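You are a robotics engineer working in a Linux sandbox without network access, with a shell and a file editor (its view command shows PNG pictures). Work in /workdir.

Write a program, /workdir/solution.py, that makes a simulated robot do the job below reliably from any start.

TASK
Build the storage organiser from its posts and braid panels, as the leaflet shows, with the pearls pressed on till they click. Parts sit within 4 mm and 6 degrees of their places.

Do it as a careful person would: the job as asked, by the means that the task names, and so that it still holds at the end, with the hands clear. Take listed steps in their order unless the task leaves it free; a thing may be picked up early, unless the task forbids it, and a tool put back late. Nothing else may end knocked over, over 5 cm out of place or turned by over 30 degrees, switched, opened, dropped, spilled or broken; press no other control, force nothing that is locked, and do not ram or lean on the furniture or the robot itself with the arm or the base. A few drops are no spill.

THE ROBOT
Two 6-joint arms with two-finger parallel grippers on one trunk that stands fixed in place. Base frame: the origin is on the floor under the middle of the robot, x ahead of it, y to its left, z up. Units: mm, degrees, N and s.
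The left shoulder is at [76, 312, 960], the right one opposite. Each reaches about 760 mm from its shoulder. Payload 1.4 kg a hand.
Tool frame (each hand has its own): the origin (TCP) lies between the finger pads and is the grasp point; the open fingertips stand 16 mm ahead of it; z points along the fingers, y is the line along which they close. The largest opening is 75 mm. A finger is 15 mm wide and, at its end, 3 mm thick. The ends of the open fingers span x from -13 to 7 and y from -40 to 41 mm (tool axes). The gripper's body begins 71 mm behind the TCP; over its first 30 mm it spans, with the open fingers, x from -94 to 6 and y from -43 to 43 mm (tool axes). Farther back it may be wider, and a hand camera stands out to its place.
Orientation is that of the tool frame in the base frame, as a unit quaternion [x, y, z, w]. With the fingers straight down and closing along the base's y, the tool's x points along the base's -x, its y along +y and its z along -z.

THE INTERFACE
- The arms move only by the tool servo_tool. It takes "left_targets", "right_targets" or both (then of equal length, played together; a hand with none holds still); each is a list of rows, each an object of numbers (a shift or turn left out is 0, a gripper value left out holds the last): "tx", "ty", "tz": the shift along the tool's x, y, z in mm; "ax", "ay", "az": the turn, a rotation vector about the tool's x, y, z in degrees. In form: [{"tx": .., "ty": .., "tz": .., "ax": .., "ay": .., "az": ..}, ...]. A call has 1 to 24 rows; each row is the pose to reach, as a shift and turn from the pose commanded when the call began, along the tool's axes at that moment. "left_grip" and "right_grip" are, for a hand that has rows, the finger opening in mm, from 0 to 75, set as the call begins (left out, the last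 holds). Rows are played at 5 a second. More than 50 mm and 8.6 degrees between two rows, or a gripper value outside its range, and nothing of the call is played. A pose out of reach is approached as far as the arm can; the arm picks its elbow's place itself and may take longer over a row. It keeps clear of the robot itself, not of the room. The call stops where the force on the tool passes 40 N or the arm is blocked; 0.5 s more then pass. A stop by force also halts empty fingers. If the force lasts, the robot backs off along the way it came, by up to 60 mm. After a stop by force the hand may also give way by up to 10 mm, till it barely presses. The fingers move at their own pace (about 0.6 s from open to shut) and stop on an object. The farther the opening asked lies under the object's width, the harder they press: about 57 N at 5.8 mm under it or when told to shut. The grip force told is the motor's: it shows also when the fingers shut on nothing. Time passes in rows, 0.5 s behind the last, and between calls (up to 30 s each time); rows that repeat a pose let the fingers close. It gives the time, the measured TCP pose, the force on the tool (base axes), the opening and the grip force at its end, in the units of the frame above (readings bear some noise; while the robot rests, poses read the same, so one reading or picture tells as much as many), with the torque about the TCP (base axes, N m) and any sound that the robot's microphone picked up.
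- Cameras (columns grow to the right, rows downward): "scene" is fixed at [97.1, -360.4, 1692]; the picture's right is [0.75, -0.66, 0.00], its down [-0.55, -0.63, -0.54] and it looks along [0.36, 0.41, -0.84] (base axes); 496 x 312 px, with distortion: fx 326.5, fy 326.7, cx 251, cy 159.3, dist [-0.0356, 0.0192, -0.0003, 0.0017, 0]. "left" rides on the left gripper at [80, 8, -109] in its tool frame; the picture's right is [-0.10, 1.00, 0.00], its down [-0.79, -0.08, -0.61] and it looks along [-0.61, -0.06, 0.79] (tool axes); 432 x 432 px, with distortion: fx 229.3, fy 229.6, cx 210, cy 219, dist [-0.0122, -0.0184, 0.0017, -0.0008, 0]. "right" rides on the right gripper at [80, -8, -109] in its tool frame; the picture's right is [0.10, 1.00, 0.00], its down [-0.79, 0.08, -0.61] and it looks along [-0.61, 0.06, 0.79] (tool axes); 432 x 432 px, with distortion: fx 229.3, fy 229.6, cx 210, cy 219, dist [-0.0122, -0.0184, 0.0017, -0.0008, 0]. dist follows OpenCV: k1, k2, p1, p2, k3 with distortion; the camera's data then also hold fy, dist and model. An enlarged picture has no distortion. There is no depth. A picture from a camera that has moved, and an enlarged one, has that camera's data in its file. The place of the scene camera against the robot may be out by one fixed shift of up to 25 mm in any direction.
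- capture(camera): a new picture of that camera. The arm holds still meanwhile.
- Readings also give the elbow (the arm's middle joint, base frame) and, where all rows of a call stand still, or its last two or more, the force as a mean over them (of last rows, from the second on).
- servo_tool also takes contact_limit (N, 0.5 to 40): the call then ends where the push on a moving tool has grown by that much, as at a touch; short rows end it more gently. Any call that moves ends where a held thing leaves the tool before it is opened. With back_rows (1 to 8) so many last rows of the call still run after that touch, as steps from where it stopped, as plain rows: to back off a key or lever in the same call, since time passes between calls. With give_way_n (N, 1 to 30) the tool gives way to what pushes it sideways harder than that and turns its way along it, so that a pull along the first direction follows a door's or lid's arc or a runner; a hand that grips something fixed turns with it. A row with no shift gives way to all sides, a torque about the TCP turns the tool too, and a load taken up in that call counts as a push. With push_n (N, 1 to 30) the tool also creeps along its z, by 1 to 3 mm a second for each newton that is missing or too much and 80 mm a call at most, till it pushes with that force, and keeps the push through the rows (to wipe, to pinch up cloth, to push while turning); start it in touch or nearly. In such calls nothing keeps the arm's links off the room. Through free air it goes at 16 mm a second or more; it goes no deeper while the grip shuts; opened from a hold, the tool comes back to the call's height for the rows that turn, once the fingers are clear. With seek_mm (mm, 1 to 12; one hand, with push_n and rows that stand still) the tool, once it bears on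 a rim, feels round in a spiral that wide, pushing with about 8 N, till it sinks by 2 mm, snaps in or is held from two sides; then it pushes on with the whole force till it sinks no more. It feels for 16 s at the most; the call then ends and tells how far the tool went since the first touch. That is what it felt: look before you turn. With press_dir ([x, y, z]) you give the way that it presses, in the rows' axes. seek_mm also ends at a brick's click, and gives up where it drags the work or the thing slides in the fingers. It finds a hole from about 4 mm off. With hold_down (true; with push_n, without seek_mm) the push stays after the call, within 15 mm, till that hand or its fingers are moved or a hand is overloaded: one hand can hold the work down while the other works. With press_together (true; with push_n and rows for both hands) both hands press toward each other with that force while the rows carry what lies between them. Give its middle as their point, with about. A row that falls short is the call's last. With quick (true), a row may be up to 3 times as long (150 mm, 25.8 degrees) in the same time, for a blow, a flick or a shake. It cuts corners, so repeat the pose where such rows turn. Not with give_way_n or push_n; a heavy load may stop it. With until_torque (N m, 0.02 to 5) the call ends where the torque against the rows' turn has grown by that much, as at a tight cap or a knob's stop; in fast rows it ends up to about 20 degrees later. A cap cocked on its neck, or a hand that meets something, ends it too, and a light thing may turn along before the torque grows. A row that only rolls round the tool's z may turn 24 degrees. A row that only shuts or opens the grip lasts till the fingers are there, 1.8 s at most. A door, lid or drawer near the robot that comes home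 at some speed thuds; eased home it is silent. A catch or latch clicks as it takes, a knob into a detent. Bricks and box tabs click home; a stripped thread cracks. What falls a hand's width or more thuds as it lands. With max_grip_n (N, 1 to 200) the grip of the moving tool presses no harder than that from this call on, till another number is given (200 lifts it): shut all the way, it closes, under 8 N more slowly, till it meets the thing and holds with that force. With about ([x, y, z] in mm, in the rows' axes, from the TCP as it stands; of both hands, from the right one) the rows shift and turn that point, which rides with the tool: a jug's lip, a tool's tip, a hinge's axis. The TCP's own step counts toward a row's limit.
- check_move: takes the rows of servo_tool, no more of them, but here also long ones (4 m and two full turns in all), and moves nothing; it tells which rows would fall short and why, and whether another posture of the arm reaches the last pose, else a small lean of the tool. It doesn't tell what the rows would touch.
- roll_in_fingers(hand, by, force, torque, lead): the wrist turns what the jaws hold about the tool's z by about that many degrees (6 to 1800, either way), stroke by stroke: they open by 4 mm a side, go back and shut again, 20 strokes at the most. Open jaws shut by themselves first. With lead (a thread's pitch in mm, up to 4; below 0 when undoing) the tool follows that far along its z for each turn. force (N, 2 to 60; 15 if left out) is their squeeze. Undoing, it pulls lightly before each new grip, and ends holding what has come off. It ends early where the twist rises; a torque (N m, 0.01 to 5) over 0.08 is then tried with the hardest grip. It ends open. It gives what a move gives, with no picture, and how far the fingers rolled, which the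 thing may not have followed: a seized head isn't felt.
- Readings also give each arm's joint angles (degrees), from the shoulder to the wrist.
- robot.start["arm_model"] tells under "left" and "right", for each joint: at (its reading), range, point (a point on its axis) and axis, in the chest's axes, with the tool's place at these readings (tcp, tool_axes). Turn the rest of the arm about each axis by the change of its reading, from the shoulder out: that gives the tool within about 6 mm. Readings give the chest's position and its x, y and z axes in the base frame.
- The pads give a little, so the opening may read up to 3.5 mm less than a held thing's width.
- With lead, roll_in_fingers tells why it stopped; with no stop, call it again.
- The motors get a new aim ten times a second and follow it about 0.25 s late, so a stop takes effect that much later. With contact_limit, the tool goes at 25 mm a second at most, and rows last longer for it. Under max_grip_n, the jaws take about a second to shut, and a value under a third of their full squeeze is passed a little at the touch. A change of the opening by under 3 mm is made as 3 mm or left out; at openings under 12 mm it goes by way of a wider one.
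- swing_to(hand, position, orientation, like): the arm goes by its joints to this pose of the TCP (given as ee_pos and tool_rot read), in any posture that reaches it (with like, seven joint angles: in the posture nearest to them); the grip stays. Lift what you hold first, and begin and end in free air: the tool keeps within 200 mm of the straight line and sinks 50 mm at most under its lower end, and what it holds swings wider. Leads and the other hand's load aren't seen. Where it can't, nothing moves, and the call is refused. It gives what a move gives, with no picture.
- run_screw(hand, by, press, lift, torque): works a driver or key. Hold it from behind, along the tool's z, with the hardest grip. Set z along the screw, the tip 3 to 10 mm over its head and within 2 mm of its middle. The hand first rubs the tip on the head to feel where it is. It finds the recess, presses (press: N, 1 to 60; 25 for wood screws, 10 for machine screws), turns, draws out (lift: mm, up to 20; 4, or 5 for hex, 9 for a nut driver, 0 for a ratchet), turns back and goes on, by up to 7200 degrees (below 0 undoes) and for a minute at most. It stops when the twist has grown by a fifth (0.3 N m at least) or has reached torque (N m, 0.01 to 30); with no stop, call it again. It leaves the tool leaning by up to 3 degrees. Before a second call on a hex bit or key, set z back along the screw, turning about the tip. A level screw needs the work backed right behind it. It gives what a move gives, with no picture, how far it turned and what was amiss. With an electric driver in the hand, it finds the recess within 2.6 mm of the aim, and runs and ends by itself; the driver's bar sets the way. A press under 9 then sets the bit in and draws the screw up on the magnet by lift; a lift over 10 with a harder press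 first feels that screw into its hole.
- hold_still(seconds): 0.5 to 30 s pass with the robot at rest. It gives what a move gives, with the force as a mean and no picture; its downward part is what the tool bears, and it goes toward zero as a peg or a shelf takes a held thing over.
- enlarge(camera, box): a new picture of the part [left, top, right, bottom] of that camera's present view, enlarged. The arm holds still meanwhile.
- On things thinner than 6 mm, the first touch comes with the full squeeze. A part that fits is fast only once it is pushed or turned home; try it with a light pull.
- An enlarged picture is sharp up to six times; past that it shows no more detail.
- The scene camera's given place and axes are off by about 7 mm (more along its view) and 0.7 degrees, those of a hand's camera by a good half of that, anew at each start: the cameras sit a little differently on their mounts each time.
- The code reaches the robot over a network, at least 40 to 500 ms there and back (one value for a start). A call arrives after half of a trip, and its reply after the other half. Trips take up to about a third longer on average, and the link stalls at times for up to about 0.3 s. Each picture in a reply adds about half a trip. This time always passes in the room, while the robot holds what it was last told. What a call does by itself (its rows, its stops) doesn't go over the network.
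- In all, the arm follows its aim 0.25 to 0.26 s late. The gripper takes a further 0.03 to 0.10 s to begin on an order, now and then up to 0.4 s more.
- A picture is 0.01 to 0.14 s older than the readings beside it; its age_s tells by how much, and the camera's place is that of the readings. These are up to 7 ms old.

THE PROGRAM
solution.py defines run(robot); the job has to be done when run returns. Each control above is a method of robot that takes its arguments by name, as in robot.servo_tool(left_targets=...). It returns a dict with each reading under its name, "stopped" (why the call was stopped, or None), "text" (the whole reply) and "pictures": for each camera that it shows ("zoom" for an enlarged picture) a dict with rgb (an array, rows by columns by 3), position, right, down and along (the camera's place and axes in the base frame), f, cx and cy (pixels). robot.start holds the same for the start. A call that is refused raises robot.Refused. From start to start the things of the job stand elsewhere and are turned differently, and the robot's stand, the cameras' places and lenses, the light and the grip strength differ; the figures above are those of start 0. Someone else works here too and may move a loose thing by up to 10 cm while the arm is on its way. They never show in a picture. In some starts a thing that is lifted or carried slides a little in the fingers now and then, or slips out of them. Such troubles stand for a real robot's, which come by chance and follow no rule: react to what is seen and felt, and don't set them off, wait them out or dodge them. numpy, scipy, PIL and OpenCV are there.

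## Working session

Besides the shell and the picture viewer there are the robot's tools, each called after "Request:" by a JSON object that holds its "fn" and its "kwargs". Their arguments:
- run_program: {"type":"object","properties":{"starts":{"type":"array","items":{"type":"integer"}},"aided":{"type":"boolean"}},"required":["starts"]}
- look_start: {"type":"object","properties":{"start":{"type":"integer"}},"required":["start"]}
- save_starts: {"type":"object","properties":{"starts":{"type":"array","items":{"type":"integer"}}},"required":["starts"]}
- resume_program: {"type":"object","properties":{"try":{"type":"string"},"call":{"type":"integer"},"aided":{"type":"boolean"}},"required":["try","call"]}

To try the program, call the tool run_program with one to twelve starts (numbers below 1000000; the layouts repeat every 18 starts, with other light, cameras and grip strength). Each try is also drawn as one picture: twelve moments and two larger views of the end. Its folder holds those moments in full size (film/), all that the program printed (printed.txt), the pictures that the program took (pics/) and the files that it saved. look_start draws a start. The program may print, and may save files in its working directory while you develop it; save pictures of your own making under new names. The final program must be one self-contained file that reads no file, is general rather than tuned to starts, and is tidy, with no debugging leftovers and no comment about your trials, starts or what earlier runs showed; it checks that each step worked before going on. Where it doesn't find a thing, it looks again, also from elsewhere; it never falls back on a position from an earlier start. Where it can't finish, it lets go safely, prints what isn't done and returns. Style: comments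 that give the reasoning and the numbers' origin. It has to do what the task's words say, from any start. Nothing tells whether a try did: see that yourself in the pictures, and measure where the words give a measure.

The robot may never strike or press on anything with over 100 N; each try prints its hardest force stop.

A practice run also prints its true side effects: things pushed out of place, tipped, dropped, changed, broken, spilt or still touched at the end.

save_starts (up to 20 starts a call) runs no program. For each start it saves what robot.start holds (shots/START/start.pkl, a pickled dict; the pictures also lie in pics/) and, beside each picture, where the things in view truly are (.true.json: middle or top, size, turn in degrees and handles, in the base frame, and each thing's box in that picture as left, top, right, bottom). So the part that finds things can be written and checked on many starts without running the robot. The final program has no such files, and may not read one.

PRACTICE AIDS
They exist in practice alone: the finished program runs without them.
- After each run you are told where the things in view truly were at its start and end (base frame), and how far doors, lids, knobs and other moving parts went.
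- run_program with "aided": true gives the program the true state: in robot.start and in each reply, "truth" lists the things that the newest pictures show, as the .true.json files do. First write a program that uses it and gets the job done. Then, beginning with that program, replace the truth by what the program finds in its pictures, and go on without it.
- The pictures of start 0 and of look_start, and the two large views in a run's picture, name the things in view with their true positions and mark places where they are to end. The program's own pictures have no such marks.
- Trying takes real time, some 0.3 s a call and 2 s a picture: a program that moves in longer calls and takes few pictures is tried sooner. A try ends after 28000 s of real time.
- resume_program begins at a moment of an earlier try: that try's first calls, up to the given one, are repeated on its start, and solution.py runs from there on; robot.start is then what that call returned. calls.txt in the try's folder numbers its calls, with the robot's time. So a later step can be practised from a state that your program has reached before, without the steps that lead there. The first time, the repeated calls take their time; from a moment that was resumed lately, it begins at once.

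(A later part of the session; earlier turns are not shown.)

View /workdir/tmp/m.png

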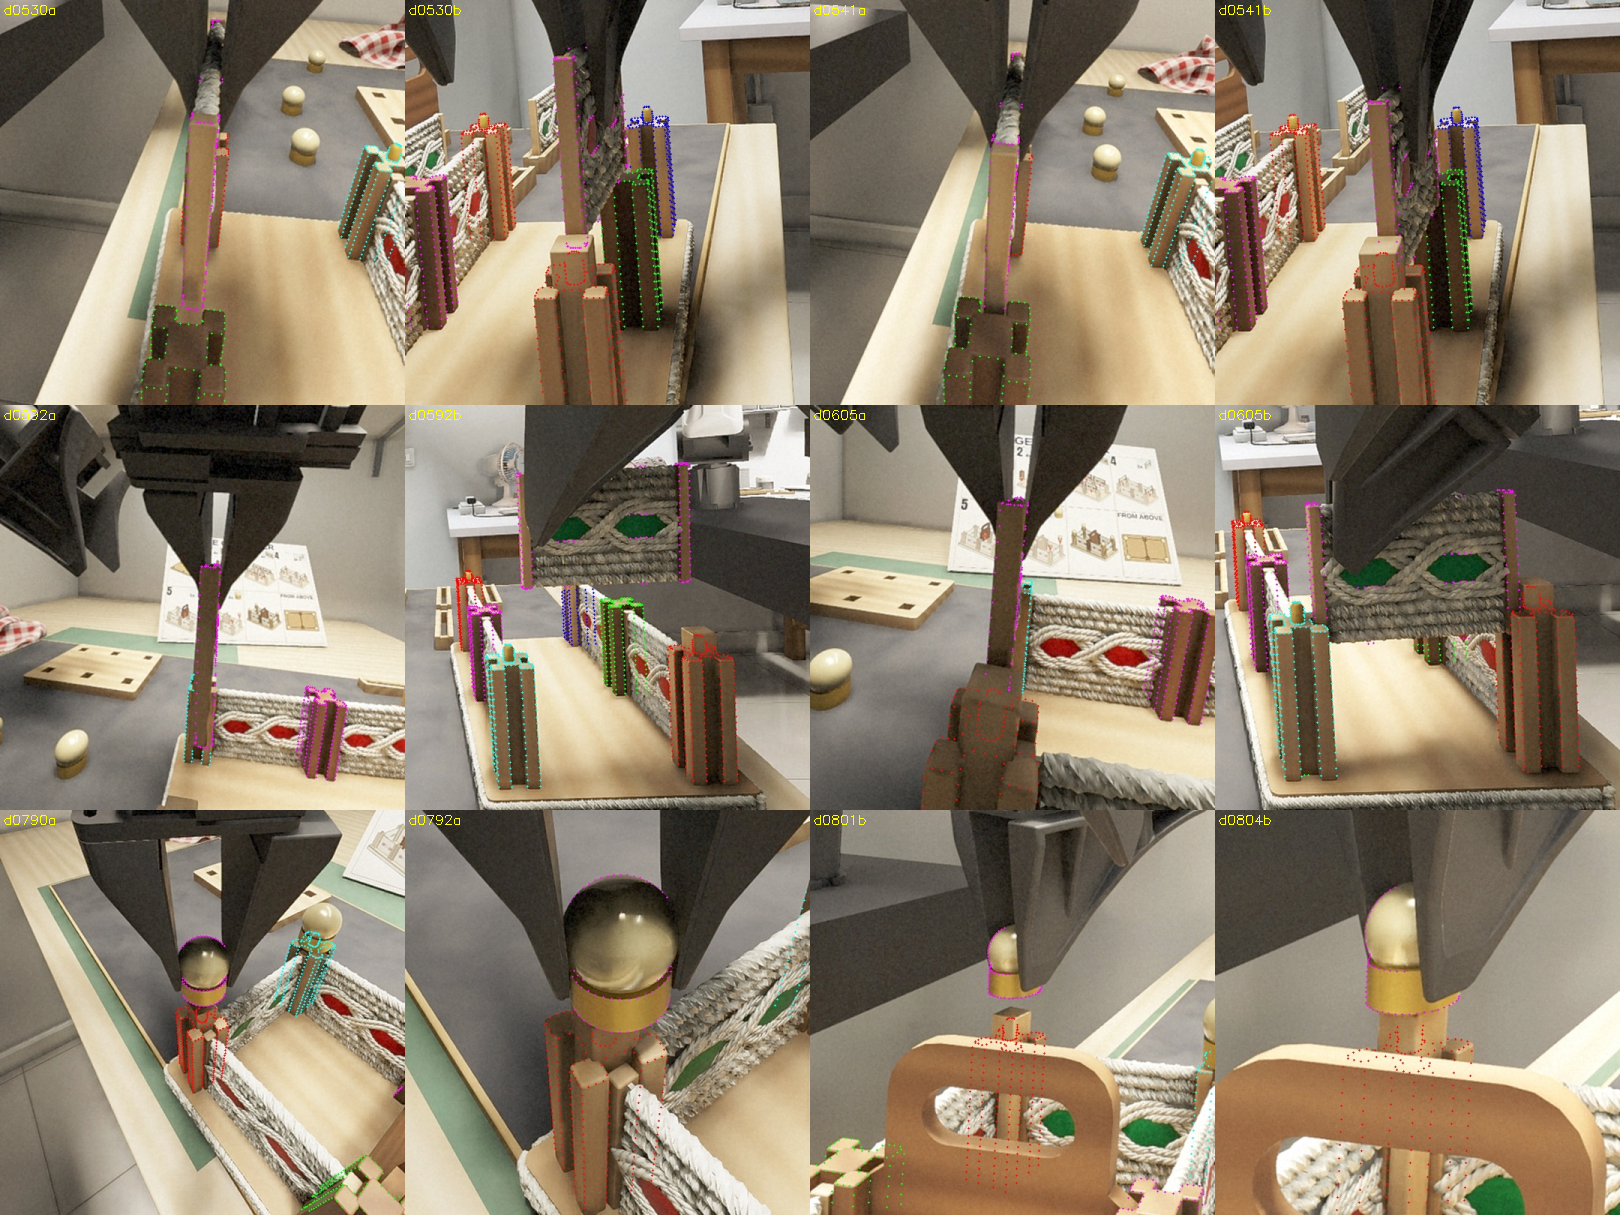

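```bash
cd /workdir; R=runs/040_start76; python3 mont.py 4 0.75 $R/d0181a.jpg $R/d0194a.jpg $R/d0194b.jpg $R/d0197b.jpg; W=260 tmp/lg.sh 040 76 60 181 | grep -E "found|PLAN|gone|TROU"; cat src/g_find.py
```

```text
 90 found [('pearl', [441.0, 515.0, 760.0], 88), ('pearl', [608.0, 179.0, 761.0], 88), ('dark post', [702.0, 459.0, 750.0], 89), ('pearl', [402.0, 267.0, 759.0], 88), ('pearl', [304.0, 328.0, 759.0], 88), ('light post', [484.0, 487.0, 792.0], 0), ('divider', [
 90 PLAN pearl [304. 328. 759.] 88 left set_down cost 27 tilt 25 skew 0 [398. 370.] 23
 105 PLAN dark post [369. 503. 788.] 0 left insert_post cost 2 tilt 14 skew 0 [-50. 0.] 22
 132 PLAN light post [388. 198. 791.] 0 left insert_post cost 2 tilt 19 skew 0 [50. 100.] 22
 177 PLAN light post [667. 394. 753.] 90 left insert_post cost 36 tilt 45 skew 12 [-50. 100.] 22
# ---------------------------------------------------------------- finding things


def rectified(picture, xs, ys, z, camera=None):
    """The picture's colours on a level grid, and which of them it really shows."""
    points = np.stack(np.broadcast_arrays(xs[:, None], ys[None], z), -1).astype(float)
    local = apply(inv(picture.camera if camera is None else camera), points)
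    uv = picture.pixels(local)
    seen = picture.inside(uv) & (local[..., 2] > 30)
    seen[seen] = ~picture.hidden(apply(picture.camera, local[seen]), [], 4)
    return picture.sample(uv), seen


def spot_plate(picture, shape, pitches):
    """The likeliest pose of a light plate on the dark board; the camera's pitch may be off."""
    step, rim, top = 3.0, 14, BOARD_Z + shape.height
    xs, ys = np.arange(150, 850, step), np.arange(-450, 650, step)
    reach = np.ceil(np.hypot(*shape.half[:2]) / step + 5) * step
    x, y = np.meshgrid(*[np.arange(-reach, reach + 1, step)] * 2, indexing="ij")
    best = (-np.inf, None)
    for pitch in pitches:
        camera = picture.camera @ pose(rot=turn((pitch, 0, 0)))
        rgb, seen = rectified(picture, xs, ys, top, camera)
        light = np.log(rgb[..., 0] + 15)
        light = (np.clip(light - np.median(light[seen]), -0.6, 0.6) * seen).astype(np.float32)
        for yaw in range(-45, 46, 3):
            c, s = np.cos(np.radians(yaw)), np.sin(np.radians(yaw))
            out = np.maximum(abs(c * x + s * y) - shape.half[0], abs(c * y - s * x) - shape.half[1])
            band = np.abs(out) < rim
            template = -np.sign(out) * band
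            match = cv2.matchTemplate(light, (template - band * template[band].mean()).astype(np.float32), cv2.TM_CCORR)
            i, j = np.unravel_index(match.argmax(), match.shape)
            if match[i, j] > best[0]:
                best = (match[i, j], picture.camera @ inv(camera) @ flat(xs[i] + reach, ys[j] + reach, top, yaw))
    return best[1]


def sight_plate(calibration, picture, shape, guess, reach):
    """Fits a plate's holes near guess; if they are there, the calibration learns from it."""
    plate = Body(shape, guess)
    turns = [guess @ pose(rot=turn((0, lean, yaw))) for yaw in (-3, 0, 3) for lean in (-3, 0, 3)]
    search([picture], plate, turns if reach > 10 else [guess], grid(reach, 2), 2)
    fit = Fit([picture]).tie(plate, [15, 15, 15, 4, 4, 4]).solve((5, 3, 2, 1.5, 1))
    share, count = fit.support[plate]
    if share < 0.7 or count < 70:
        return False
    calibration.add(picture, plate, fit.information)
    return True


def aimed(arm, eye, target, swivel=0.0, lean=0.0):
    """A pose within reach whose camera, near eye, has target in the clear part of its picture."""
    for _ in range(70):
        sight = np.asarray(target, float) - eye
        tilt = np.degrees(np.arctan2(np.hypot(*sight[:2]), -sight[2])) - 20
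        rot = tool_axes(np.degrees(np.arctan2(sight[1], sight[0])) + swivel, tilt, lean)
        tool = pose(eye - rot @ camera_mount(arm.side)[:3, 3], rot)
        if arm.room(tool) > 5:
            break
        eye = eye + (5 * EX if eye[0] < 215 else 0.1 * (np.array([250, 300 * arm.side, 1060]) - eye))
    return tool


def viewpoint(arm, target, across, obstacles, other_joints):
    """Where a free hand's camera best watches target, looking along the level direction across."""
    mount, points, options = camera_mount(arm.side), hand_points(arm.width), []
    for azimuth, elevation, distance, aside in itertools.product(
            range(-150, 151, 15), (20, 30, 40, 50), (200, 250, 300, 360), (-25, 0, 25)):
        sight = turn((0, 0, azimuth)) @ turn((0, elevation, 0)) @ EX
        rot = tool_axes(azimuth + aside, 70 - elevation)
        tool = pose(target - distance * sight - rot @ mount[:3, 3], rot)
        cost = distance / 300 + elevation / 60 + abs(aside) / 200 + 0.7 / (abs(sight @ across) + 0.05)
        if (tool[1, 3] - target[1]) * arm.side > 0 and backed(tool, TOOL_LENGTH)[0, 3] > 170:
            hidden = obstacles.distances(target - np.outer(range(24, 150, 8), sight)).min() < 4
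            options.append((cost + 0.6 * hidden, tool))
    for cost, tool in sorted(options, key=lambda option: option[0]):
        if (arm.room(tool) > 6 and obstacles.clearance(arm.outline(tool, points)) > 35
                and all(arms_gap(arm.joints_at(tool), joints, arm.side) > 70 for joints in other_joints)):
            return tool
    raise Trouble("there is no place to watch from")


def locate(pictures, part, reach, others=()):
    """Fits a part that rests on the table, near where it was; returns how well it matches."""
    start = part.pose
    middle = apply(start, part.shape.centre)
    frames = [pose(middle) @ flat(0, 0, 0, yaw) @ pose(-middle) @ start for yaw in (0, -8, 8)]
    step = reach / 10
    search(pictures, part, frames, grid(reach, step), step, others)
    found, middle, best = part.pose, apply(part.pose, part.shape.centre), (-1,)
    # A picture tells little of the distance, so the fit is begun at several.
    for nearer in (0, 3, 6, -4, 11, -11):
        part.pose = shifted(found, nearer * unit(pictures[0].camera[:3, 3] - middle))
        fit = Fit(pictures, others).tie(part, [9, 9, 2, 0.4, 0.4, 20], found, axes=inv(found) @ pose(middle)).solve()
        if fit.support[part][0] - abs(nearer) / 150 > best[0]:
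            best = (fit.support[part][0] - abs(nearer) / 150, fit.support[part], part.pose)
        if best[0] > 0.9:
            break
    part.pose = best[2]
    return best[1]


def locate_in_stand(pictures, part, reach, others=()):
    """Seen edge on, a panel is little more than a line, so it is fitted together with its stand."""
    stand = part.stand
    part.pose = stand.pose
    shift = best_shift(pictures, [part, stand], grid(reach, 1, *stand.pose[:3, :2].T, 6), 1, [*others, part])[0]
    part.pose = stand.pose = shifted(stand.pose, shift)
    fit = Fit(pictures, others).tie(stand, [5, 5, 0.7, 0.2, 0.2, 3]).tie(part, [0.7, 1, 0.3, 0.2, 1.5, 0.7], to=stand)
    return fit.solve((3.5, 2.5, 1.5, 0.9, 0.6)).borne_out([part, stand])


def tie_held(fit, arm, hand, slack):
    """The pads leave a part free to slide and turn in their own plane only."""
    across = 0.8 * min(slack, 1)
    sigma = [2.5 * slack, across, 2.5 * slack, across, 2 * slack, across]
    return fit.tie(arm.held, sigma, arm.grasp, to=hand, axes=inv(arm.grasp))


def find_held(arm, pictures, reach, others):
    """Seeks the held part in the fingers, first within reach (mm); returns whether it had moved much."""
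    part, hand, watched = arm.held, pictures[0].hand, len(pictures) > 1
    # Its own hand sees a flat part edge on, which tells nothing of a slide.
    telling = pictures[-1:] if part.shape in FLAT else pictures

    def fitted(frame):
        part.pose = frame
        share = tie_held(Fit(pictures, others), arm, hand, 6).solve((2, 1.2, 0.8)).support[part][0]
        vivid, points = pictures[-1].leaf_match(part, np.zeros((1, 3)), others)
        return share - (points - vivid[0]) / 50, part.pose

    best, far = fitted(hand.pose @ arm.grasp), False
    # Each stage has its reach, step and largest turn. The farther off a pose is, the more clearly it has to win.
    for span, step, most, lead in ((reach, 1, 2 * int(min(reach, 6)) * watched, 0.02), (24, 2, 18, 0.08)):
        trials, shifts = [], grid(span, step, *hand.pose[:3, [0, 2]].T)
        for angle in range(-most, most + 1, 2):
            frame = hand.pose @ pose(rot=turn((0, angle, 0))) @ arm.grasp
            trials.append((search(telling, part, [frame], shifts, step, others) - abs(angle) / 2000, part.pose))
        trials.sort(key=lambda trial: -trial[0])
        found = max((fitted(frame) for _, frame in trials[:3]), key=lambda result: result[0])
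        if found[0] > best[0] + lead:
            best, far = found, span > 5
        if best[0] > 0.8:
            break
    # Seen edge on, one face is easily taken for the other.
    for angle in (-3, 3) if part.shape in FLAT and best[0] < 0.7 else ():
        found = fitted(best[1] @ inv(arm.grasp) @ pose(rot=turn(angle * arm.grasp[:3, 1])) @ arm.grasp)
        if found[0] > best[0] + 0.05:
            best, far = found, True
    part.pose = best[1]
    return far


def outline(pictures, shape, frames, shifts):
    """A large thing such as the board, found by its outline, or None."""
    body = Body(shape, frames[0])
    search(pictures, body, frames, shifts, 10)
    fit = Fit(pictures).tie(body, [20, 20, 0.1, 0.02, 0.02, 5]).solve((9, 6, 4, 3))
    return body if fit.support[body][0] > 0.4 else None


def ground(plates, point):
    """The height of whatever lies under a point."""
    return max([TABLE_Z] + [plate.pose[2, 3] for plate in plates
                            if (np.abs(apply(inv(plate.pose), point)[:2]) < plate.shape.half[:2]).all()])


def votes(pictures, points, others=()):
    """The tints of points in the room, over all pictures that show them. Only what is really there agrees."""
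    total, weights = np.zeros((len(points), 3)), np.full(len(points), 0.3)
    for picture in pictures:
        local = apply(inv(picture.camera), points)
        uv = picture.pixels(local)
        seen = picture.inside(uv) & (local[:, 2] > 30)
        if seen.any():
            seen[seen] = ~picture.hidden(points[seen], others, 4)
            weight = seen * np.minimum(picture.focal[0] / np.linalg.norm(local, axis=1), 1.2) ** 2
            total += weight[:, None] * picture.sample(uv, picture.tints) / 255
            weights += weight
    return (total / weights[:, None]) ** 2


WARM, LEAF, BROAD = 0, 1, 2
# Per shape: its tint, points that have it, and the turns (degrees) to try when it stands and when it lies.
LOOKS = {DARK_POST: (WARM, [(0, 0, z) for z in (-2, 18, 40, 60)], range(0, 90, 15), range(0, 360, 10)),
         PEARL: (WARM, [(0, 0, 5)], [0], range(0, 360, 24)),
         PANEL: (LEAF, [(0, y, 32) for y in (-22, -14, 14, 22)], range(0, 180, 10)),
         DIVIDER: (WARM, [(0, y, z) for y in (-29, 29) for z in (25, 60, 95)], range(0, 180, 10))}


def candidates(pictures, shape, lean, spot, level):
    """Poses at which a shape would rest on this level, cover a spot and agree best with the tints."""
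    tint, marks, *turns = LOOKS[shape]
    half = np.abs(turn((0, lean, 0))) @ shape.half
    cover = grid(half[0] + 6, max(4, half.max() / 9), second_reach=half[1] + 4)
    frames = [flat(*spot[:2], level + half[2], yaw) for yaw in turns[lean > 0]]
    shifts = np.array([cover @ frame[:3, :3].T for frame in frames])
    frames = [frame @ pose(rot=turn((0, lean, 0))) @ pose(-shape.centre) for frame in frames]
    points = np.array([apply(frame, marks) for frame in frames])[:, None] + shifts[:, :, None]
    match = np.sqrt(votes(pictures, points.reshape(-1, 3))[:, tint]).reshape(points.shape[:-1]).mean(2) ** 2
    best = match.max(1)
    chosen = np.argsort(-best)[:6 if half.max() > 2 * half[:2].min() + 25 or lean and shape is not PEARL else None]
    return [shifted(frames[k], shifts[k, match[k].argmax()]) for k in chosen
            if best[k] > max(0.8 * best.max(), (0.27, 0.08)[tint])]


def tumbled(pictures, shape, spot, plates, others):
    """Poses at which a flat part, leaning any way, would cover a spot, touch something and agree best with the tints."""
    tint, marks = LEAF if shape is PANEL else BROAD, LOOKS[shape][1]
    cells = np.stack(np.meshgrid(*[np.arange(-108, 109, 4)] * 3, indexing="ij"), -1)
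    near = np.linalg.norm(cells, axis=-1) < np.linalg.norm(np.ptp(marks, axis=0)) + 16
    table = np.zeros(near.shape)
    table[near] = np.sqrt(votes(pictures, spot + cells[near], others if tint == LEAF else ())[:, tint])
    low, high = np.min(marks, 0) - 4, np.max(marks, 0) + 4
    spans = [np.linspace(a, b, min(13, int((b - a) / 4) + 1)) for a, b in zip(low, high)]
    anchors = np.array(list(itertools.product(*spans)))
    offsets, found = (np.array(marks) - anchors[:, None]) / 4, []
    for angles in itertools.product(range(0, 180, 10), range(-75, 91, 15), range(0, 180 if shape is PANEL else 360, 15)):
        rot = Rotation.from_euler("ZXY", angles, degrees=True).as_matrix()
        match = table[tuple(np.rint(offsets @ rot.T).astype(int).T + 27)].mean(0)
        found.append((match.max(), pose(spot - rot @ anchors[match.argmax()], rot)))
    found.sort(key=lambda entry: -entry[0])
    skin, known = shape.skin()[::3], Obstacles(others + plates)
    resting = (frame for match, frame in found[:600]
               if match ** 2 > (0.015 if tint == LEAF else 0.2) and -8 < known.rest_gap(apply(frame, skin)) < 7)
    return list(itertools.islice(resting, 50))


def clearest(pictures, spot, others):
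    """The six pictures that show a spot largest and least hidden."""
    points = spot + np.outer([0, 12, 25], EZ)
    pictures = [p for p in pictures if p.inside(p.project(points), 8).any()]
    sizes = [p.scale(spot) * np.mean(p.inside(p.project(points), 8) & ~p.hidden(points, others)) for p in pictures]
    return [pictures[k] for k in np.argsort(sizes)[:-7:-1] if sizes[k] > 0]


def settle(pictures, part, others, fallen=False):
    """Fits a resting part to several pictures; returns the share of its edges that they bear out."""
    own = [copy.copy(picture) for picture in pictures]
    for picture in own:
        picture.hand = copy.copy(picture.hand)
    level = inv(part.pose) @ pose(apply(part.pose, part.shape.centre))
    # A panel's rows of rope look alike, so its height is not left to the fit.
    sigma = [9, 9, 9, 15, 15, 20] if fallen else [9, 9, 0.1 if part.shape is PANEL else 2, 0.5, 0.5, 20]
    fit = Fit(own, others).tie_hands(1, 0.2).tie(part, sigma, axes=level)
    share, count = fit.solve((5, 4, 3, 2, 1.5, 1) if fallen else (4, 2.5, 1.5, 1)).support[part]
    return count / (count / max(share, 0.01) + 15 * len(pictures))


def unlikeness(pictures, part, others):
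    """What a fit loses where a part lacks its colours: the leaves, the divider's even wood, a collar's gold."""
    good, total = 0, 12
    for picture in pictures:
        eye = unit(apply(inv(part.pose), picture.camera[:3, 3]))
        if part.shape is PANEL:
            vivid, count = picture.leaf_match(part, np.zeros((1, 3)), others)
            good, total = good + vivid[0], total + count
        elif part.shape is PEARL:
            collar = circle(4 * EZ, EZ, COLLAR_RADIUS, 24)[:, :3]
            gold = colours([picture], part, collar[collar[:, :2] @ eye[:2] > 3], others)[1:, 1]
            good, total = good + np.sum(gold > 0.35), total + len(gold)
        elif part.shape is DIVIDER and abs(eye[0]) > 0.25:
            face = colours([picture], part, grid(30, 10, EY, EZ) + (PANEL_THICK * np.sign(eye[0]), 0, 40), others)[1:].sum(1)
            if len(face):
                good, total = good + np.sum((abs(face - np.median(face)) < 0.2) & (face > 0.2)), total + len(face)
    # The share that a true part shows at least in good light, and how much falling short of it counts.
    usual, weight = {PANEL: (0.6, 0.4), PEARL: (0.4, 0.6), DIVIDER: (0.85, 2)}.get(part.shape, (0, 0))
    return weight * max(0, usual - good / total)


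def identify(pictures, spot, shapes, plates, others, fallen, untouched):
    """The part that best explains a tinted spot, or None."""
    found, known, support = [], Obstacles(others), Obstacles(plates)
    for shape in shapes:
        if fallen:
            ways = [[frame] for frame in tumbled(pictures, shape, spot, plates, others)]
        else:
            # A post that has dropped may lie with one end on a plate.
            leans = (0,) if shape in FLAT else (0, 90) if untouched or shape is PEARL else (0, 90, 78, 102)
            ways = [candidates(pictures, shape, lean, spot, level) for lean in leans
                    for level in {ground(plates, spot + aside) for aside in grid(8 if lean % 90 == 0 else 50, 8)}]
        shifts = np.vstack([grid(6, 3) + z * EZ for z in (-4, 0, 4)]) if fallen else grid(9, 2.25)
        for frames in ways:
            frames = [frame for frame in frames if known.distances(apply(frame, LOOKS[shape][1])).min() > -4 * fallen
                      and (untouched or fallen or -5 < support.rest_gap(apply(frame, shape.skin())) < 3)]
            if frames:
                body = Body(shape, frames[0])
                found.append((search(pictures[:4], body, frames, shifts, 3 + fallen, others), body))
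    found.sort(key=lambda entry: -entry[0])
    found = [(settle(pictures, body, others, fallen), body) for score, body in found[:3 + 3 * fallen]
             if score > max(0.2, 0.75 * found[0][0])]
    DEBUG[:] = [(a, b, unlikeness(pictures, b, others)) for a, b in found]  #D
    if not untouched:
        # Rope and the built frame have edges all over, so a stray part has to show its colours too.
        found = [(share - unlikeness(pictures, body, others), body) for share, body in found]
    share, body = max(found, key=lambda entry: entry[0], default=(0, None))
    if share > 0.5 - 0.06 * fallen and known.distances(apply(body.pose, LOOKS[body.shape][1])).min() > (-2 if fallen else 2):
        return body
    return None


def colours(pictures, part, marks, others):
    """Red over green and green over blue (as logarithms) at points of a part, in each picture that shows them."""
    points, seen = apply(part.pose, marks), [(99, 99, 99)]
    for picture in pictures:
        uv = picture.project(points)
        seen += list(picture.sample(uv)[picture.inside(uv) & ~picture.hidden(points, others)])
    return -np.diff(np.log(np.array(seen) + 10))


def shade(pictures, part, others):
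    """Above zero for a light post or a red panel, below it for a dark post or a green panel."""
    if part.shape is PANEL:
        face = colours(pictures, part, grid(28, 2, EY, EZ, 10) + 32 * EZ, others)
        return np.percentile(face[:, 0], (4, 96)).sum() - 0.15
    # Light wood is yellower than dark wood, and the stud is gold.
    wood, stud = (np.median(np.diff(colours(pictures, part, np.outer(heights, EZ), others)))
                  for heights in (range(5, 64, 6), (69, 71, 73)))
    return wood + stud / 2 - 0.15


KINDS = {DARK_POST: ("dark post", "light post"), PANEL: ("green panel", "red panel"),
         PEARL: ("pearl",), DIVIDER: ("divider",)}


def detect(pictures, wanted, area, plates, known, untouched):
    """Looks over an area (level points) for parts of the wanted kinds; returns them and any new stands.

    While the kit is untouched, a flat part that is upright is in a stand.
    """
    parts, stands = [], []
    if any(SHAPES[kind] is PANEL for kind in wanted):
        pictures = [picture.bleached([body for body in known if body.shape is PANEL]) for picture in pictures]
    for tint, heights, fallen in ((WARM, [8] if untouched else [8, 23], False), (LEAF, [33], False),
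                                  (LEAF, [5, 19, 33, 47, 61, 85], True), (BROAD, [6, 24, 48, 85], True)):
        spots = np.vstack([area * (1, 1, 0) + (BOARD_Z + height) * EZ for height in heights])
        # Leaves are rare enough that one clear sight of a fallen panel's is worth following up.
        score, rare = None, fallen and tint == LEAF
        least = 0.03 if rare else 0.12
        for _ in range(12 if fallen else 200):
            shapes = [shape for shape, kinds in KINDS.items()
                      if sum(map(wanted.count, kinds)) > sum(part.shape is shape for part in parts)
                      and (tint == WARM or shape is (PANEL if tint == LEAF else DIVIDER))]
            if not shapes:
                break
            others = known + parts + stands
            if score is None:
                score = votes(pictures, spots, others if rare else ())[:, tint]
                spots, score = spots[score > 0.8 * least], score[score > 0.8 * least]
                near = cKDTree(spots).query_ball_point(spots, 6.5)
                score = np.array([score[k].sum() / 9 for k in near]) * (Obstacles(others).distances(spots) > 6)
            if not len(score) or score.max() < least:
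                break
            spot = spots[score.argmax()]
            score[np.linalg.norm(spots - spot, axis=1) < 16] = 0
            clear = clearest(pictures, spot, others)
            part = identify(clear, spot, shapes, plates, others, fallen, untouched and not fallen)
            DEBUG2.append((tint, fallen, spot, part, [(round(float(a), 2), KINDS[b.shape][0][:5], int(lean_of(b.pose) > 45), round(float(c), 2), apply(b.pose, b.shape.centre).round()) for a, b, c in DEBUG]))  #D
            if part:
                part.shade = shade(clear, part, others) if len(KINDS[part.shape]) > 1 else 0
            if part and (part.shape is not PANEL or KINDS[PANEL][int(part.shade > 0)] in wanted):
                parts.append(part)
                new = [part]
                if part.shape in FLAT and untouched and not fallen:
                    part.stand = Body(STAND, flat(*part.pose[:3, 3], yaw_of(part.pose)))
                    stands.append(part.stand)
                    new.append(part.stand)
                    locate_in_stand(clear, part, 6, others)
                # What lies behind the new part only seemed tinted.
                behind = (score > least) & (np.linalg.norm(spots - spot, axis=1) < 170)
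                score[behind] = np.minimum(score[behind], votes(pictures, spots[behind], others + new)[:, tint])
                score[Obstacles(new).distances(spots) < 8] = 0
    for shape, kinds in KINDS.items():
        alike = sorted((part for part in parts if part.shape is shape), key=lambda part: part.shade)
        first = np.clip(sum(part.shade < 0 for part in alike), len(alike) - wanted.count(kinds[-1]), wanted.count(kinds[0]))
        for index, part in enumerate(alike):
            part.kind = kinds[0 if index < first else -1]
            part.shape = SHAPES[part.kind]
    return parts, stands


DEBUG, DEBUG2 = [], []  #D
```

View /workdir/tmp/m.png

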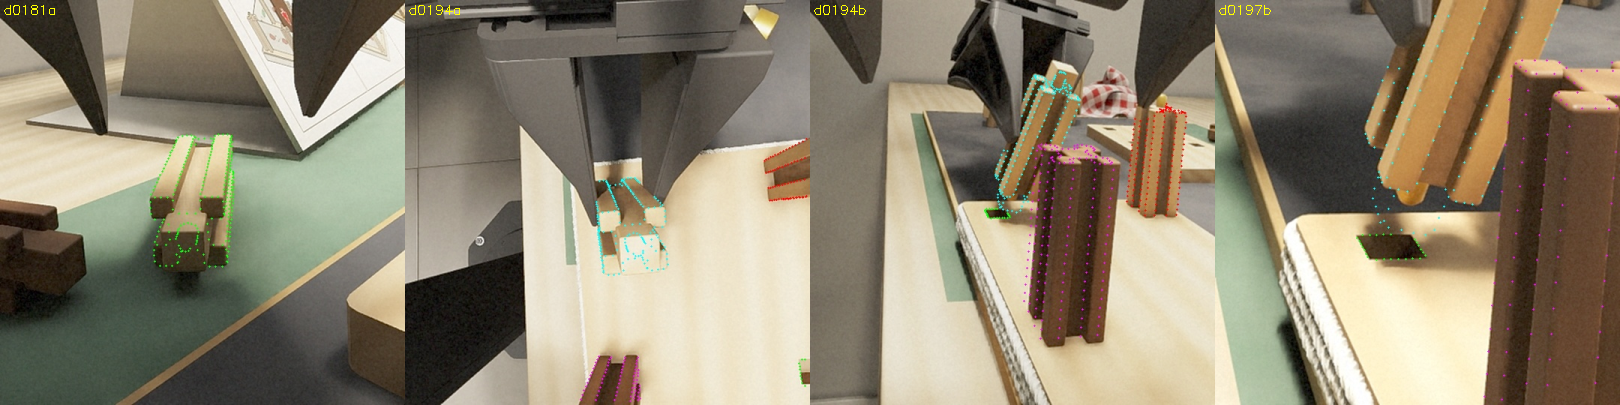

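```bash
cd /workdir; cat src/c_vision.py; cat lib.py; grep -n "def place" -A14 src/d_kin.py
```

```text
# ---------------------------------------------------------------- seeing


class Body:
    """A rigid thing whose pose can be fitted. A hand is a body that carries a camera."""

    def __init__(self, shape, frame, kind=""):
        self.shape, self.pose, self.kind = shape, frame, kind
        self.shade = self.moves = 0
        self.stand = None        # for a panel or the divider, the stand that holds it upright
        self.home = frame        # where a part rested before it was taken


class Picture:
    """One picture, taken from hand (a Body) by the camera at mount in the tool's frame."""

    def __init__(self, raw):
        self.rgb = np.array(raw["rgb"], np.uint8)
        self.focal = np.array([raw["f"], raw.get("fy", raw["f"])])
        self.centre = np.array([raw["cx"], raw["cy"]])
        self.dist = raw.get("dist")
        axes = np.array([raw["right"], raw["down"], raw["along"]]).T
        self.read = pose(raw["position"], Rotation.from_matrix(axes).as_matrix())
        self.hand = self.mount = self.side = None

    @property
    def camera(self):
        return self.hand.pose @ self.mount

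    def pixels(self, points):
        """Where points, given in the camera's frame, appear."""
        xy = points[..., :2] / np.maximum(points[..., 2:], 5)
        if self.dist is not None:
            k1, k2, p1, p2 = self.dist[:4]
            x, y = xy[..., 0], xy[..., 1]
            r2 = np.minimum(x * x + y * y, 2.2)
            gain = 1 + k1 * r2 + k2 * r2 * r2
            xy = np.stack([x * gain + 2 * p1 * x * y + p2 * (r2 + 2 * x * x),
                           y * gain + p1 * (r2 + 2 * y * y) + 2 * p2 * x * y], -1)
        return xy * self.focal + self.centre

    def project(self, points):
        return self.pixels(apply(inv(self.camera), points))

    def inside(self, uv, border=3):
        limit = np.array(self.rgb.shape[1::-1]) - 1 - border
        return ((uv > border) & (uv < limit)).all(-1)

    def sample(self, uv, image=None):
        image = self.rgb if image is None else image
        flat_uv = np.clip(uv.reshape(-1, 2), -9, 9999).astype(np.float32)
        count = len(flat_uv)
        grid = np.resize(flat_uv, (count // 1024 + 1, 1024, 2))
        out = cv2.remap(image, grid, None, cv2.INTER_LINEAR, borderMode=cv2.BORDER_REPLICATE)
        return out.reshape(-1, image.shape[2])[:count].reshape(uv.shape[:-1] + image.shape[2:]).astype(np.float32)

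    def hidden(self, points, bodies, grow=0.8):
        """Which points are out of sight behind the fingers or these bodies."""
        eye = self.camera[:3, 3]
        out = np.zeros(len(points), bool)
        for body in [self.hand, *bodies]:
            frame = inv(body.pose)
            local_eye, local = apply(frame, eye), apply(frame, points)
            near = body.shape.bounds.hides(local_eye, local, grow) & ~out
            if near.any():
                out[near] = np.any([solid.hides(local_eye, local[near], grow) for solid in body.shape.solids], 0)
        return out

    def visible_edges(self, body, others):
        rows = body.shape.edges(apply(inv(body.pose), self.camera[:3, 3]))
        points = apply(body.pose, rows[:, :3])
        local = apply(inv(self.camera), points)
        keep = self.inside(self.pixels(local)) & (local[:, 2] > 20)
        if body is not self.hand:
            keep[keep] = ~self.hidden(points[keep], [o for o in others if o is not body])
        return rows[keep]

    def normals(self, frame, rows):
        """Pixels and edge normals of a body's edge samples, the body being at frame."""
        local = inv(self.camera) @ frame
        uv = self.pixels(apply(local, rows[:, :3]))
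        along = unit(self.pixels(apply(local, rows[:, :3] + 0.2 * rows[:, 3:6])) - uv)
        return uv, np.c_[along[:, 1], -along[:, 0]]

    def find_edges(self, uv, normal, polarity, reach):
        """The likeliest edge within reach (px) along each normal, and its contrast."""
        offsets = np.arange(-np.ceil(reach) - 2, np.ceil(reach) + 2.01, 0.5)
        grid = uv[:, None] + offsets[None, :, None] * normal[:, None]
        along = np.c_[-normal[:, 1], normal[:, 0]][:, None]
        profile = sum(self.sample(grid + k * along) for k in (-1.5, -0.5, 0.5, 1.5)) / 4
        step = profile[:, 4:] + profile[:, 3:-1] - profile[:, 1:-3] - profile[:, :-4]
        size = np.linalg.norm(step, axis=2)
        size[step.sum(2) * polarity[:, None] < 0] = 0
        peak = (size[:, 1:-1] >= size[:, :-2]) & (size[:, 1:-1] > size[:, 2:])
        contrast = peak * size[:, 1:-1] / (profile.sum(2)[:, 3:-3] + 120)
        offsets = offsets[3:-3]
        best = np.argmax(np.sqrt(contrast) * np.exp(-0.5 * (offsets / reach) ** 2), 1)
        row = np.arange(len(best))
        a, b, c = (size[row, best + k] for k in range(3))
        found = offsets[best] + 0.25 * np.clip((a - c) / np.minimum(a - 2 * b + c, -1e-6), -1, 1)
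        return uv + found[:, None] * normal, contrast[row, best]

    @functools.lru_cache(30)
    def edge_map(self, blur):
        """The local structure tensor of the log colours, which lighting leaves much alone."""
        log = cv2.GaussianBlur(np.log(np.float32(self.rgb) + 30), (0, 0), max(0.7, 0.5 * blur))
        gx, gy = (cv2.Sobel(log, cv2.CV_32F, *d, scale=max(1, blur ** 0.5) / 8) for d in ((1, 0), (0, 1)))
        tensor = np.dstack([(gx * gx).sum(2), (gx * gy).sum(2), (gy * gy).sum(2)])
        return cv2.GaussianBlur(tensor, (0, 0), 0.7 * blur)

    def edge_score(self, uv, normal, blur):
        """From 0 to 1: how clearly an edge with this normal passes through each pixel."""
        xx, xy, yy = np.moveaxis(self.sample(uv, self.edge_map(round(max(blur, 0.5) * 2) / 2)), -1, 0)
        nx, ny = normal[..., 0], normal[..., 1]
        across = np.maximum(xx * nx * nx + 2 * xy * nx * ny + yy * ny * ny, 0)
        strength = np.maximum(np.sqrt(across) - 1.5 * np.sqrt(np.maximum(xx + yy - across, 0)), 0)
        return strength / (strength + 0.06) * self.inside(uv)

    def tints(self):
        """From 0 to 255, how far each pixel stands out from those round it: as wood or gold, as a leaf, as a board."""
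        red, green, blue = np.moveaxis(np.log(cv2.GaussianBlur(np.float32(self.rgb), (0, 0), 1) + 10), -1, 0)

        def peaks(cue, angle):
            size = int(self.focal[0] * np.radians(angle))
            return cv2.morphologyEx(cue, cv2.MORPH_TOPHAT, np.ones((size, size), np.uint8))
        warm, broad = (peaks(np.minimum(red - blue, 2 * (green - blue)), angle) for angle in (12, 32))
        leaf = np.maximum(peaks(red - green - np.maximum(green - blue, 0), 4), 1.5 * peaks(green - red, 4) - 0.15)
        return np.uint8(255 * np.sqrt(np.clip(np.dstack([warm, leaf, broad]) - 0.15, 0, 0.7) / 0.7))

    def leaf_match(self, body, shifts, others):
        """For each shift of a body, how many of the points on its leaves show red or green; and of how many."""
        eye, points = apply(inv(body.pose), self.camera[:3, 3]), body.shape.leaves
        points = apply(body.pose, points[points[:, 0] * unit(eye)[0] > 0.8])
        if len(points):
            points = points[self.inside(self.project(points)) & ~self.hidden(points, [o for o in others if o is not body])]
        if not len(points):
            return np.zeros(len(shifts)), 0
        red, green, _ = np.moveaxis(np.log(self.sample(self.project(points + shifts[:, None])) + 10), -1, 0)
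        return np.clip(np.maximum(red - green - 0.5, green - red - 0.2) / 0.4, 0, 1).sum(1), len(points)

    def bleached(self, panels):
        """A copy in which the leaves of these panels are grey, so that they are not taken for those of another."""
        mask = np.zeros(self.rgb.shape[:2], np.uint8)
        for panel in panels:
            corners = apply(inv(self.camera) @ panel.pose, LEAF_PATCH)
            if corners[:, 2].min() > 30:
                cv2.fillConvexPoly(mask, cv2.convexHull(np.int32(np.clip(self.pixels(corners), -2000, 2000))), 1)
        twin = copy.copy(self)
        twin.rgb = np.where(mask[..., None], self.rgb.max(2, keepdims=True), self.rgb)
        vars(twin).pop("tints", None)
        return twin

    def scale(self, point):
        """Pixels per mm at a point."""
        return self.focal[0] / max(apply(inv(self.camera), point)[2], 30)


class Fit:
    """Fits the poses of bodies and hands to the edges in pictures, held by soft ties."""

    def __init__(self, pictures, others=()):
        self.pictures, self.others = list(pictures), list(others)
        self.free, self.shown, self.ties = [], [], []
        self.counts, self.support, self.information = {}, {}, None

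    def tie(self, body, sigma, frame=None, to=None, axes=None, shown=True):
        """body lies at frame (on the body to, else in the room) within sigma.

        sigma holds three shifts and three turns, along the axes of the pose axes, which is
        given in the body's own frame.
        """
        if frame is None:
            frame = body.pose if to is None else inv(to.pose) @ body.pose
        self.ties.append((body, to, frame, np.eye(4) if axes is None else axes, np.array(sigma, float)))
        if body not in self.free:
            self.free.append(body)
            if shown:
                self.shown.append(body)
        return self

    def tie_hands(self, shift=0.7, angle=0.15):
        """The calibrated arm is good to about this much (its gears' play remains)."""
        for hand in {id(p.hand): p.hand for p in self.pictures}.values():
            self.tie(hand, [shift] * 3 + [angle] * 3, shown=False)
        return self

    def slot(self, body):
        return slice(6 * self.free.index(body), 6 * self.free.index(body) + 6)

    def measure(self, reach):
        found = []
        for picture in self.pictures:
            for body in self.shown:
                rows = picture.visible_edges(body, self.shown + self.others)
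                if len(rows):
                    scale = picture.scale(apply(body.pose, rows[:, :3].mean(0)))
                    pixels = float(np.clip(reach * scale, 1.5, 25))
                    uv, normal = picture.normals(body.pose, rows)
                    edge, contrast = picture.find_edges(uv, normal, rows[:, 6], pixels)
                    found.append((picture, body, rows[:, :3], edge, normal, contrast, pixels, scale))
        return found

    def step(self, found):
        size = 6 * len(self.free)
        matrix, gradient = np.zeros((size, size)), np.zeros(size)
        self.counts = {body: np.zeros(2) for body in self.shown}
        for picture, body, points, edge, normal, contrast, pixels, scale in found:
            to_camera = inv(picture.camera) @ body.pose
            local = apply(to_camera, points)
            miss = ((picture.pixels(local) - edge) * normal).sum(1)
            slope = np.c_[normal, -(normal * local[:, :2]).sum(1) / local[:, 2]] * picture.focal[0] / local[:, 2:]
            rows = np.zeros((len(miss), size))
            in_body = slope @ to_camera[:3, :3]
            rows[:, self.slot(body)] = np.c_[in_body, np.radians(np.cross(points, in_body))]
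            if picture.hand in self.free:
                in_hand = slope @ picture.mount[:3, :3].T
                lever = apply(picture.mount, local)
                rows[:, self.slot(picture.hand)] -= np.c_[in_hand, np.radians(np.cross(lever, in_hand))]
            # Samples on one edge share their errors, so each counts as rather noisy.
            noise = np.hypot(0.45, 0.2 * scale)
            weight = np.clip(contrast / 0.08 - 0.25, 0, 1) / (1 + (miss / (0.55 * pixels)) ** 2) ** 2 / noise ** 2
            matrix += rows.T @ (weight[:, None] * rows)
            gradient += rows.T @ (weight * miss)
            self.counts[body] += ((contrast > 0.03) & (np.abs(miss) < max(0.7, 0.4 * scale))).sum(), len(miss)
        self.support = {body: self.borne_out([body]) for body in self.shown}
        self.information = matrix.copy()
        for body, to, frame, axes, sigma in self.ties:
            relative = body.pose if to is None else inv(to.pose) @ body.pose
            miss = six_of(inv(frame @ axes) @ relative @ axes) / sigma
            rows = np.zeros((6, size))
            rows[:, self.slot(body)] = adjoint(inv(axes)) / sigma[:, None]
            if to in self.free:
                rows[:, self.slot(to)] = -adjoint(inv(relative @ axes)) / sigma[:, None]
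            matrix += rows.T @ rows
            gradient += rows.T @ miss
        change = -np.linalg.solve(matrix, gradient)
        for body in self.free:
            body.pose = body.pose @ pose6(change[self.slot(body)])

    def borne_out(self, bodies):
        """The share and the number of these bodies' edge samples that the pictures confirm."""
        good, total = sum(self.counts[body] for body in bodies)
        return good / max(total, 1), int(good)

    def solve(self, reaches=(2.5, 1.5, 0.9, 0.6)):
        """reaches: how far (mm) to look for each edge, pass by pass."""
        for reach in reaches:
            found = self.measure(reach)
            for _ in range(3):
                self.step(found)
        return self


def adjoint(frame):
    """Carries a small motion (mm, degrees) from a frame's axes to those of its parent."""
    rot = frame[:3, :3]
    out = np.zeros((6, 6))
    out[:3, :3] = out[3:, 3:] = rot
    out[:3, 3:] = np.radians(np.cross(frame[:3, 3], rot.T).T)
    return out


def best_shift(pictures, bodies, shifts, step, others=()):
    """The shift at which some bodies, moved together, match the pictures best, and its score."""
    total, count = np.zeros(len(shifts)), 10
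    for picture, body in itertools.product(pictures, bodies):
        rows = picture.visible_edges(body, others)
        rows = rows[::max(1, len(rows) // 130)]
        if len(rows) >= 8:
            _, normal = picture.normals(body.pose, rows)
            points = apply(body.pose, rows[:, :3])
            blur = 0.4 * step * picture.scale(points.mean(0))
            total += picture.edge_score(picture.project(points + shifts[:, None]), normal[None], blur).sum(1)
            vivid, points = picture.leaf_match(body, shifts, others)
            total, count = total + 2 * vivid, count + len(rows) + 2 * points
    # Among equals, the smallest shift wins.
    index = np.argmax(total - 0.01 * np.linalg.norm(shifts, axis=1))
    return shifts[index], total[index] / count


def search(pictures, body, frames, shifts, step, others=()):
    """Moves body to the best of the frames, each tried at all shifts; returns the score."""
    best = (-1.0, body.pose)
    for body.pose in frames:
        shift, score = best_shift(pictures, [body], shifts, step, others)
        if score > best[0]:
            best = (score, shifted(body.pose, shift))
    body.pose = best[1]
    return best[0]


def grid(reach, step, first=EX, second=EY, second_reach=None):
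    """Shifts that cover a rectangle."""
    a, b = (np.linspace(-r, r, 2 * int(round(r / step)) + 1)
            for r in (reach, reach if second_reach is None else second_reach))
    return (a[:, None, None] * first + b[None, :, None] * second).reshape(-1, 3)


def across_sight(picture, point, reach, step):
    """Shifts that cover a cube round a point, coarsely along the line of sight."""
    sight = unit(point - picture.camera[:3, 3])
    first = unit(np.cross(sight, picture.camera[:3, 1]))
    plane = grid(reach, step, first, np.cross(sight, first))
    return np.vstack([plane + depth * sight for depth in np.linspace(-reach, reach, 2 * int(reach / 5) + 1) * (reach >= 5)])


import glob as _g, pickle, json
for _f in sorted(_g.glob('/workdir/src/[a-y]_*.py')): exec(compile(open(_f).read(),_f,'exec'))
from mont import mont
np.set_printoptions(precision=2,suppress=True,linewidth=200)
def load(path,side,cal,opening=75):
    d=json.load(open(path[:-4]+'.json')); d['rgb']=cv2.imread(path)[...,::-1].copy(); return mk(d,side,cal,opening)
def mk(d,side,cal,opening=75):
    p=Picture(d); p.side=side; p.hand=Body(hand_shape(opening),np.eye(4)); return cal.place(p)
def draw(pic,bodies,scale=1.5,gamma=0.75,others=(),pts=None):
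    im=cv2.resize((255*(pic.rgb[...,::-1]/255.)**gamma).astype(np.uint8),None,fx=scale,fy=scale,interpolation=cv2.INTER_CUBIC)
    cols=[(0,255,0),(0,0,255),(255,0,255),(255,255,0),(255,0,0)]
    sets=[pic.project(apply(b.pose,pic.visible_edges(b,list(bodies)+list(others))[:,:3])) for b in bodies]+([pic.project(np.array(pts))] if pts is not None else [])
    for i,uv in enumerate(sets):
        for u,v in uv:
            if abs(u)<5000 and abs(v)<5000: cv2.circle(im,(int(round((u+.5)*scale-.5)),int(round((v+.5)*scale-.5))),1,cols[i%5],-1)
    return im[::-1,::-1].copy()
def restore(path):
    class Up(pickle.Unpickler):
        def persistent_load(s,k): return None if k=='robot' else globals()[k]
    return Up(open('/workdir/runs/'+path,'rb')).load()
STARTS=(1,3,4,7,8,9,13,15)
def views(s): return pickle.load(open('/workdir/runs/021_start%d/views.pkl'%s,'rb'))
def truth(s):
    out={}
    for f in _g.glob('/workdir/shots/%d/**/*.true.json'%s,recursive=True):
        d=json.load(open(f))
        for t in (d if isinstance(d,list) else d.get('things',d.get('truth'))): out[json.dumps(t['centre'])]=t
    return list(out.values())
class FakeRobot:
    class Refused(Exception): pass
    def __init__(s,st): s.start=pickle.load(open('/workdir/shots/%d/start.pkl'%st,'rb'))
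    def swing_to(s,**k): return s.start|{'stopped':None}
def dump(job,path):
    G={id(v):k for k,v in globals().items() if isinstance(v,(Shape,type))}
    class Pk(pickle.Pickler):
        def persistent_id(s,o): return 'robot' if o is job.robot else G.get(id(o))
    Pk(open('/workdir/runs/'+path,'wb')).dump(job)
def surveyed(s):
    job=restore('021_start%d/job.pkl'%s); V=views(s)
    return job,[mk(r,sd,job.calibration) for sd,t,r in V if t=='whole'],[mk(r,sd,job.calibration) for sd,t,r in V if t=='zoom']
Job.trace=lambda *a: None
def pics(run):
    calls=[int(l.split()[0]) for l in open('runs/%s/calls.txt'%run) if l.split()[-1] in('enlarge','capture')]
    fs=sorted(_g.glob('runs/%s/pics/*.png'%run),key=lambda f:int(f.split('/')[-1].split('_')[0]))
    return dict(zip(calls,fs[len(fs)-len(calls):]))
147:    def place(self, picture):
148-        """Gives a picture the best known pose of its camera."""
149-        picture.mount = self.mount[picture.side]
150-        picture.joints = joints_for(picture.side, picture.read @ inv(camera_mount(picture.side)))
151-        picture.hand.pose = self.errors[picture.side].true(picture.joints)
152-        return picture
153-
154-    def add(self, picture, plate, information):
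155-        """Notes where a picture shows a plate; information is the fit's, in the plate's axes."""
156-        self.plates.setdefault(plate.shape, np.array([*plate.pose[:2, 3], yaw_of(plate.pose)]))
157-        spread = np.linalg.inv(information + 1e-4 * np.eye(6)) + np.diag([0.5] * 3 + [0.1] * 3) ** 2
158-        self.sightings.append((picture.side, picture.joints, inv(picture.camera) @ plate.pose, plate.shape,
159-                               np.linalg.cholesky(np.linalg.inv(spread)).T))
160-
161-    def plate(self, shape):
```

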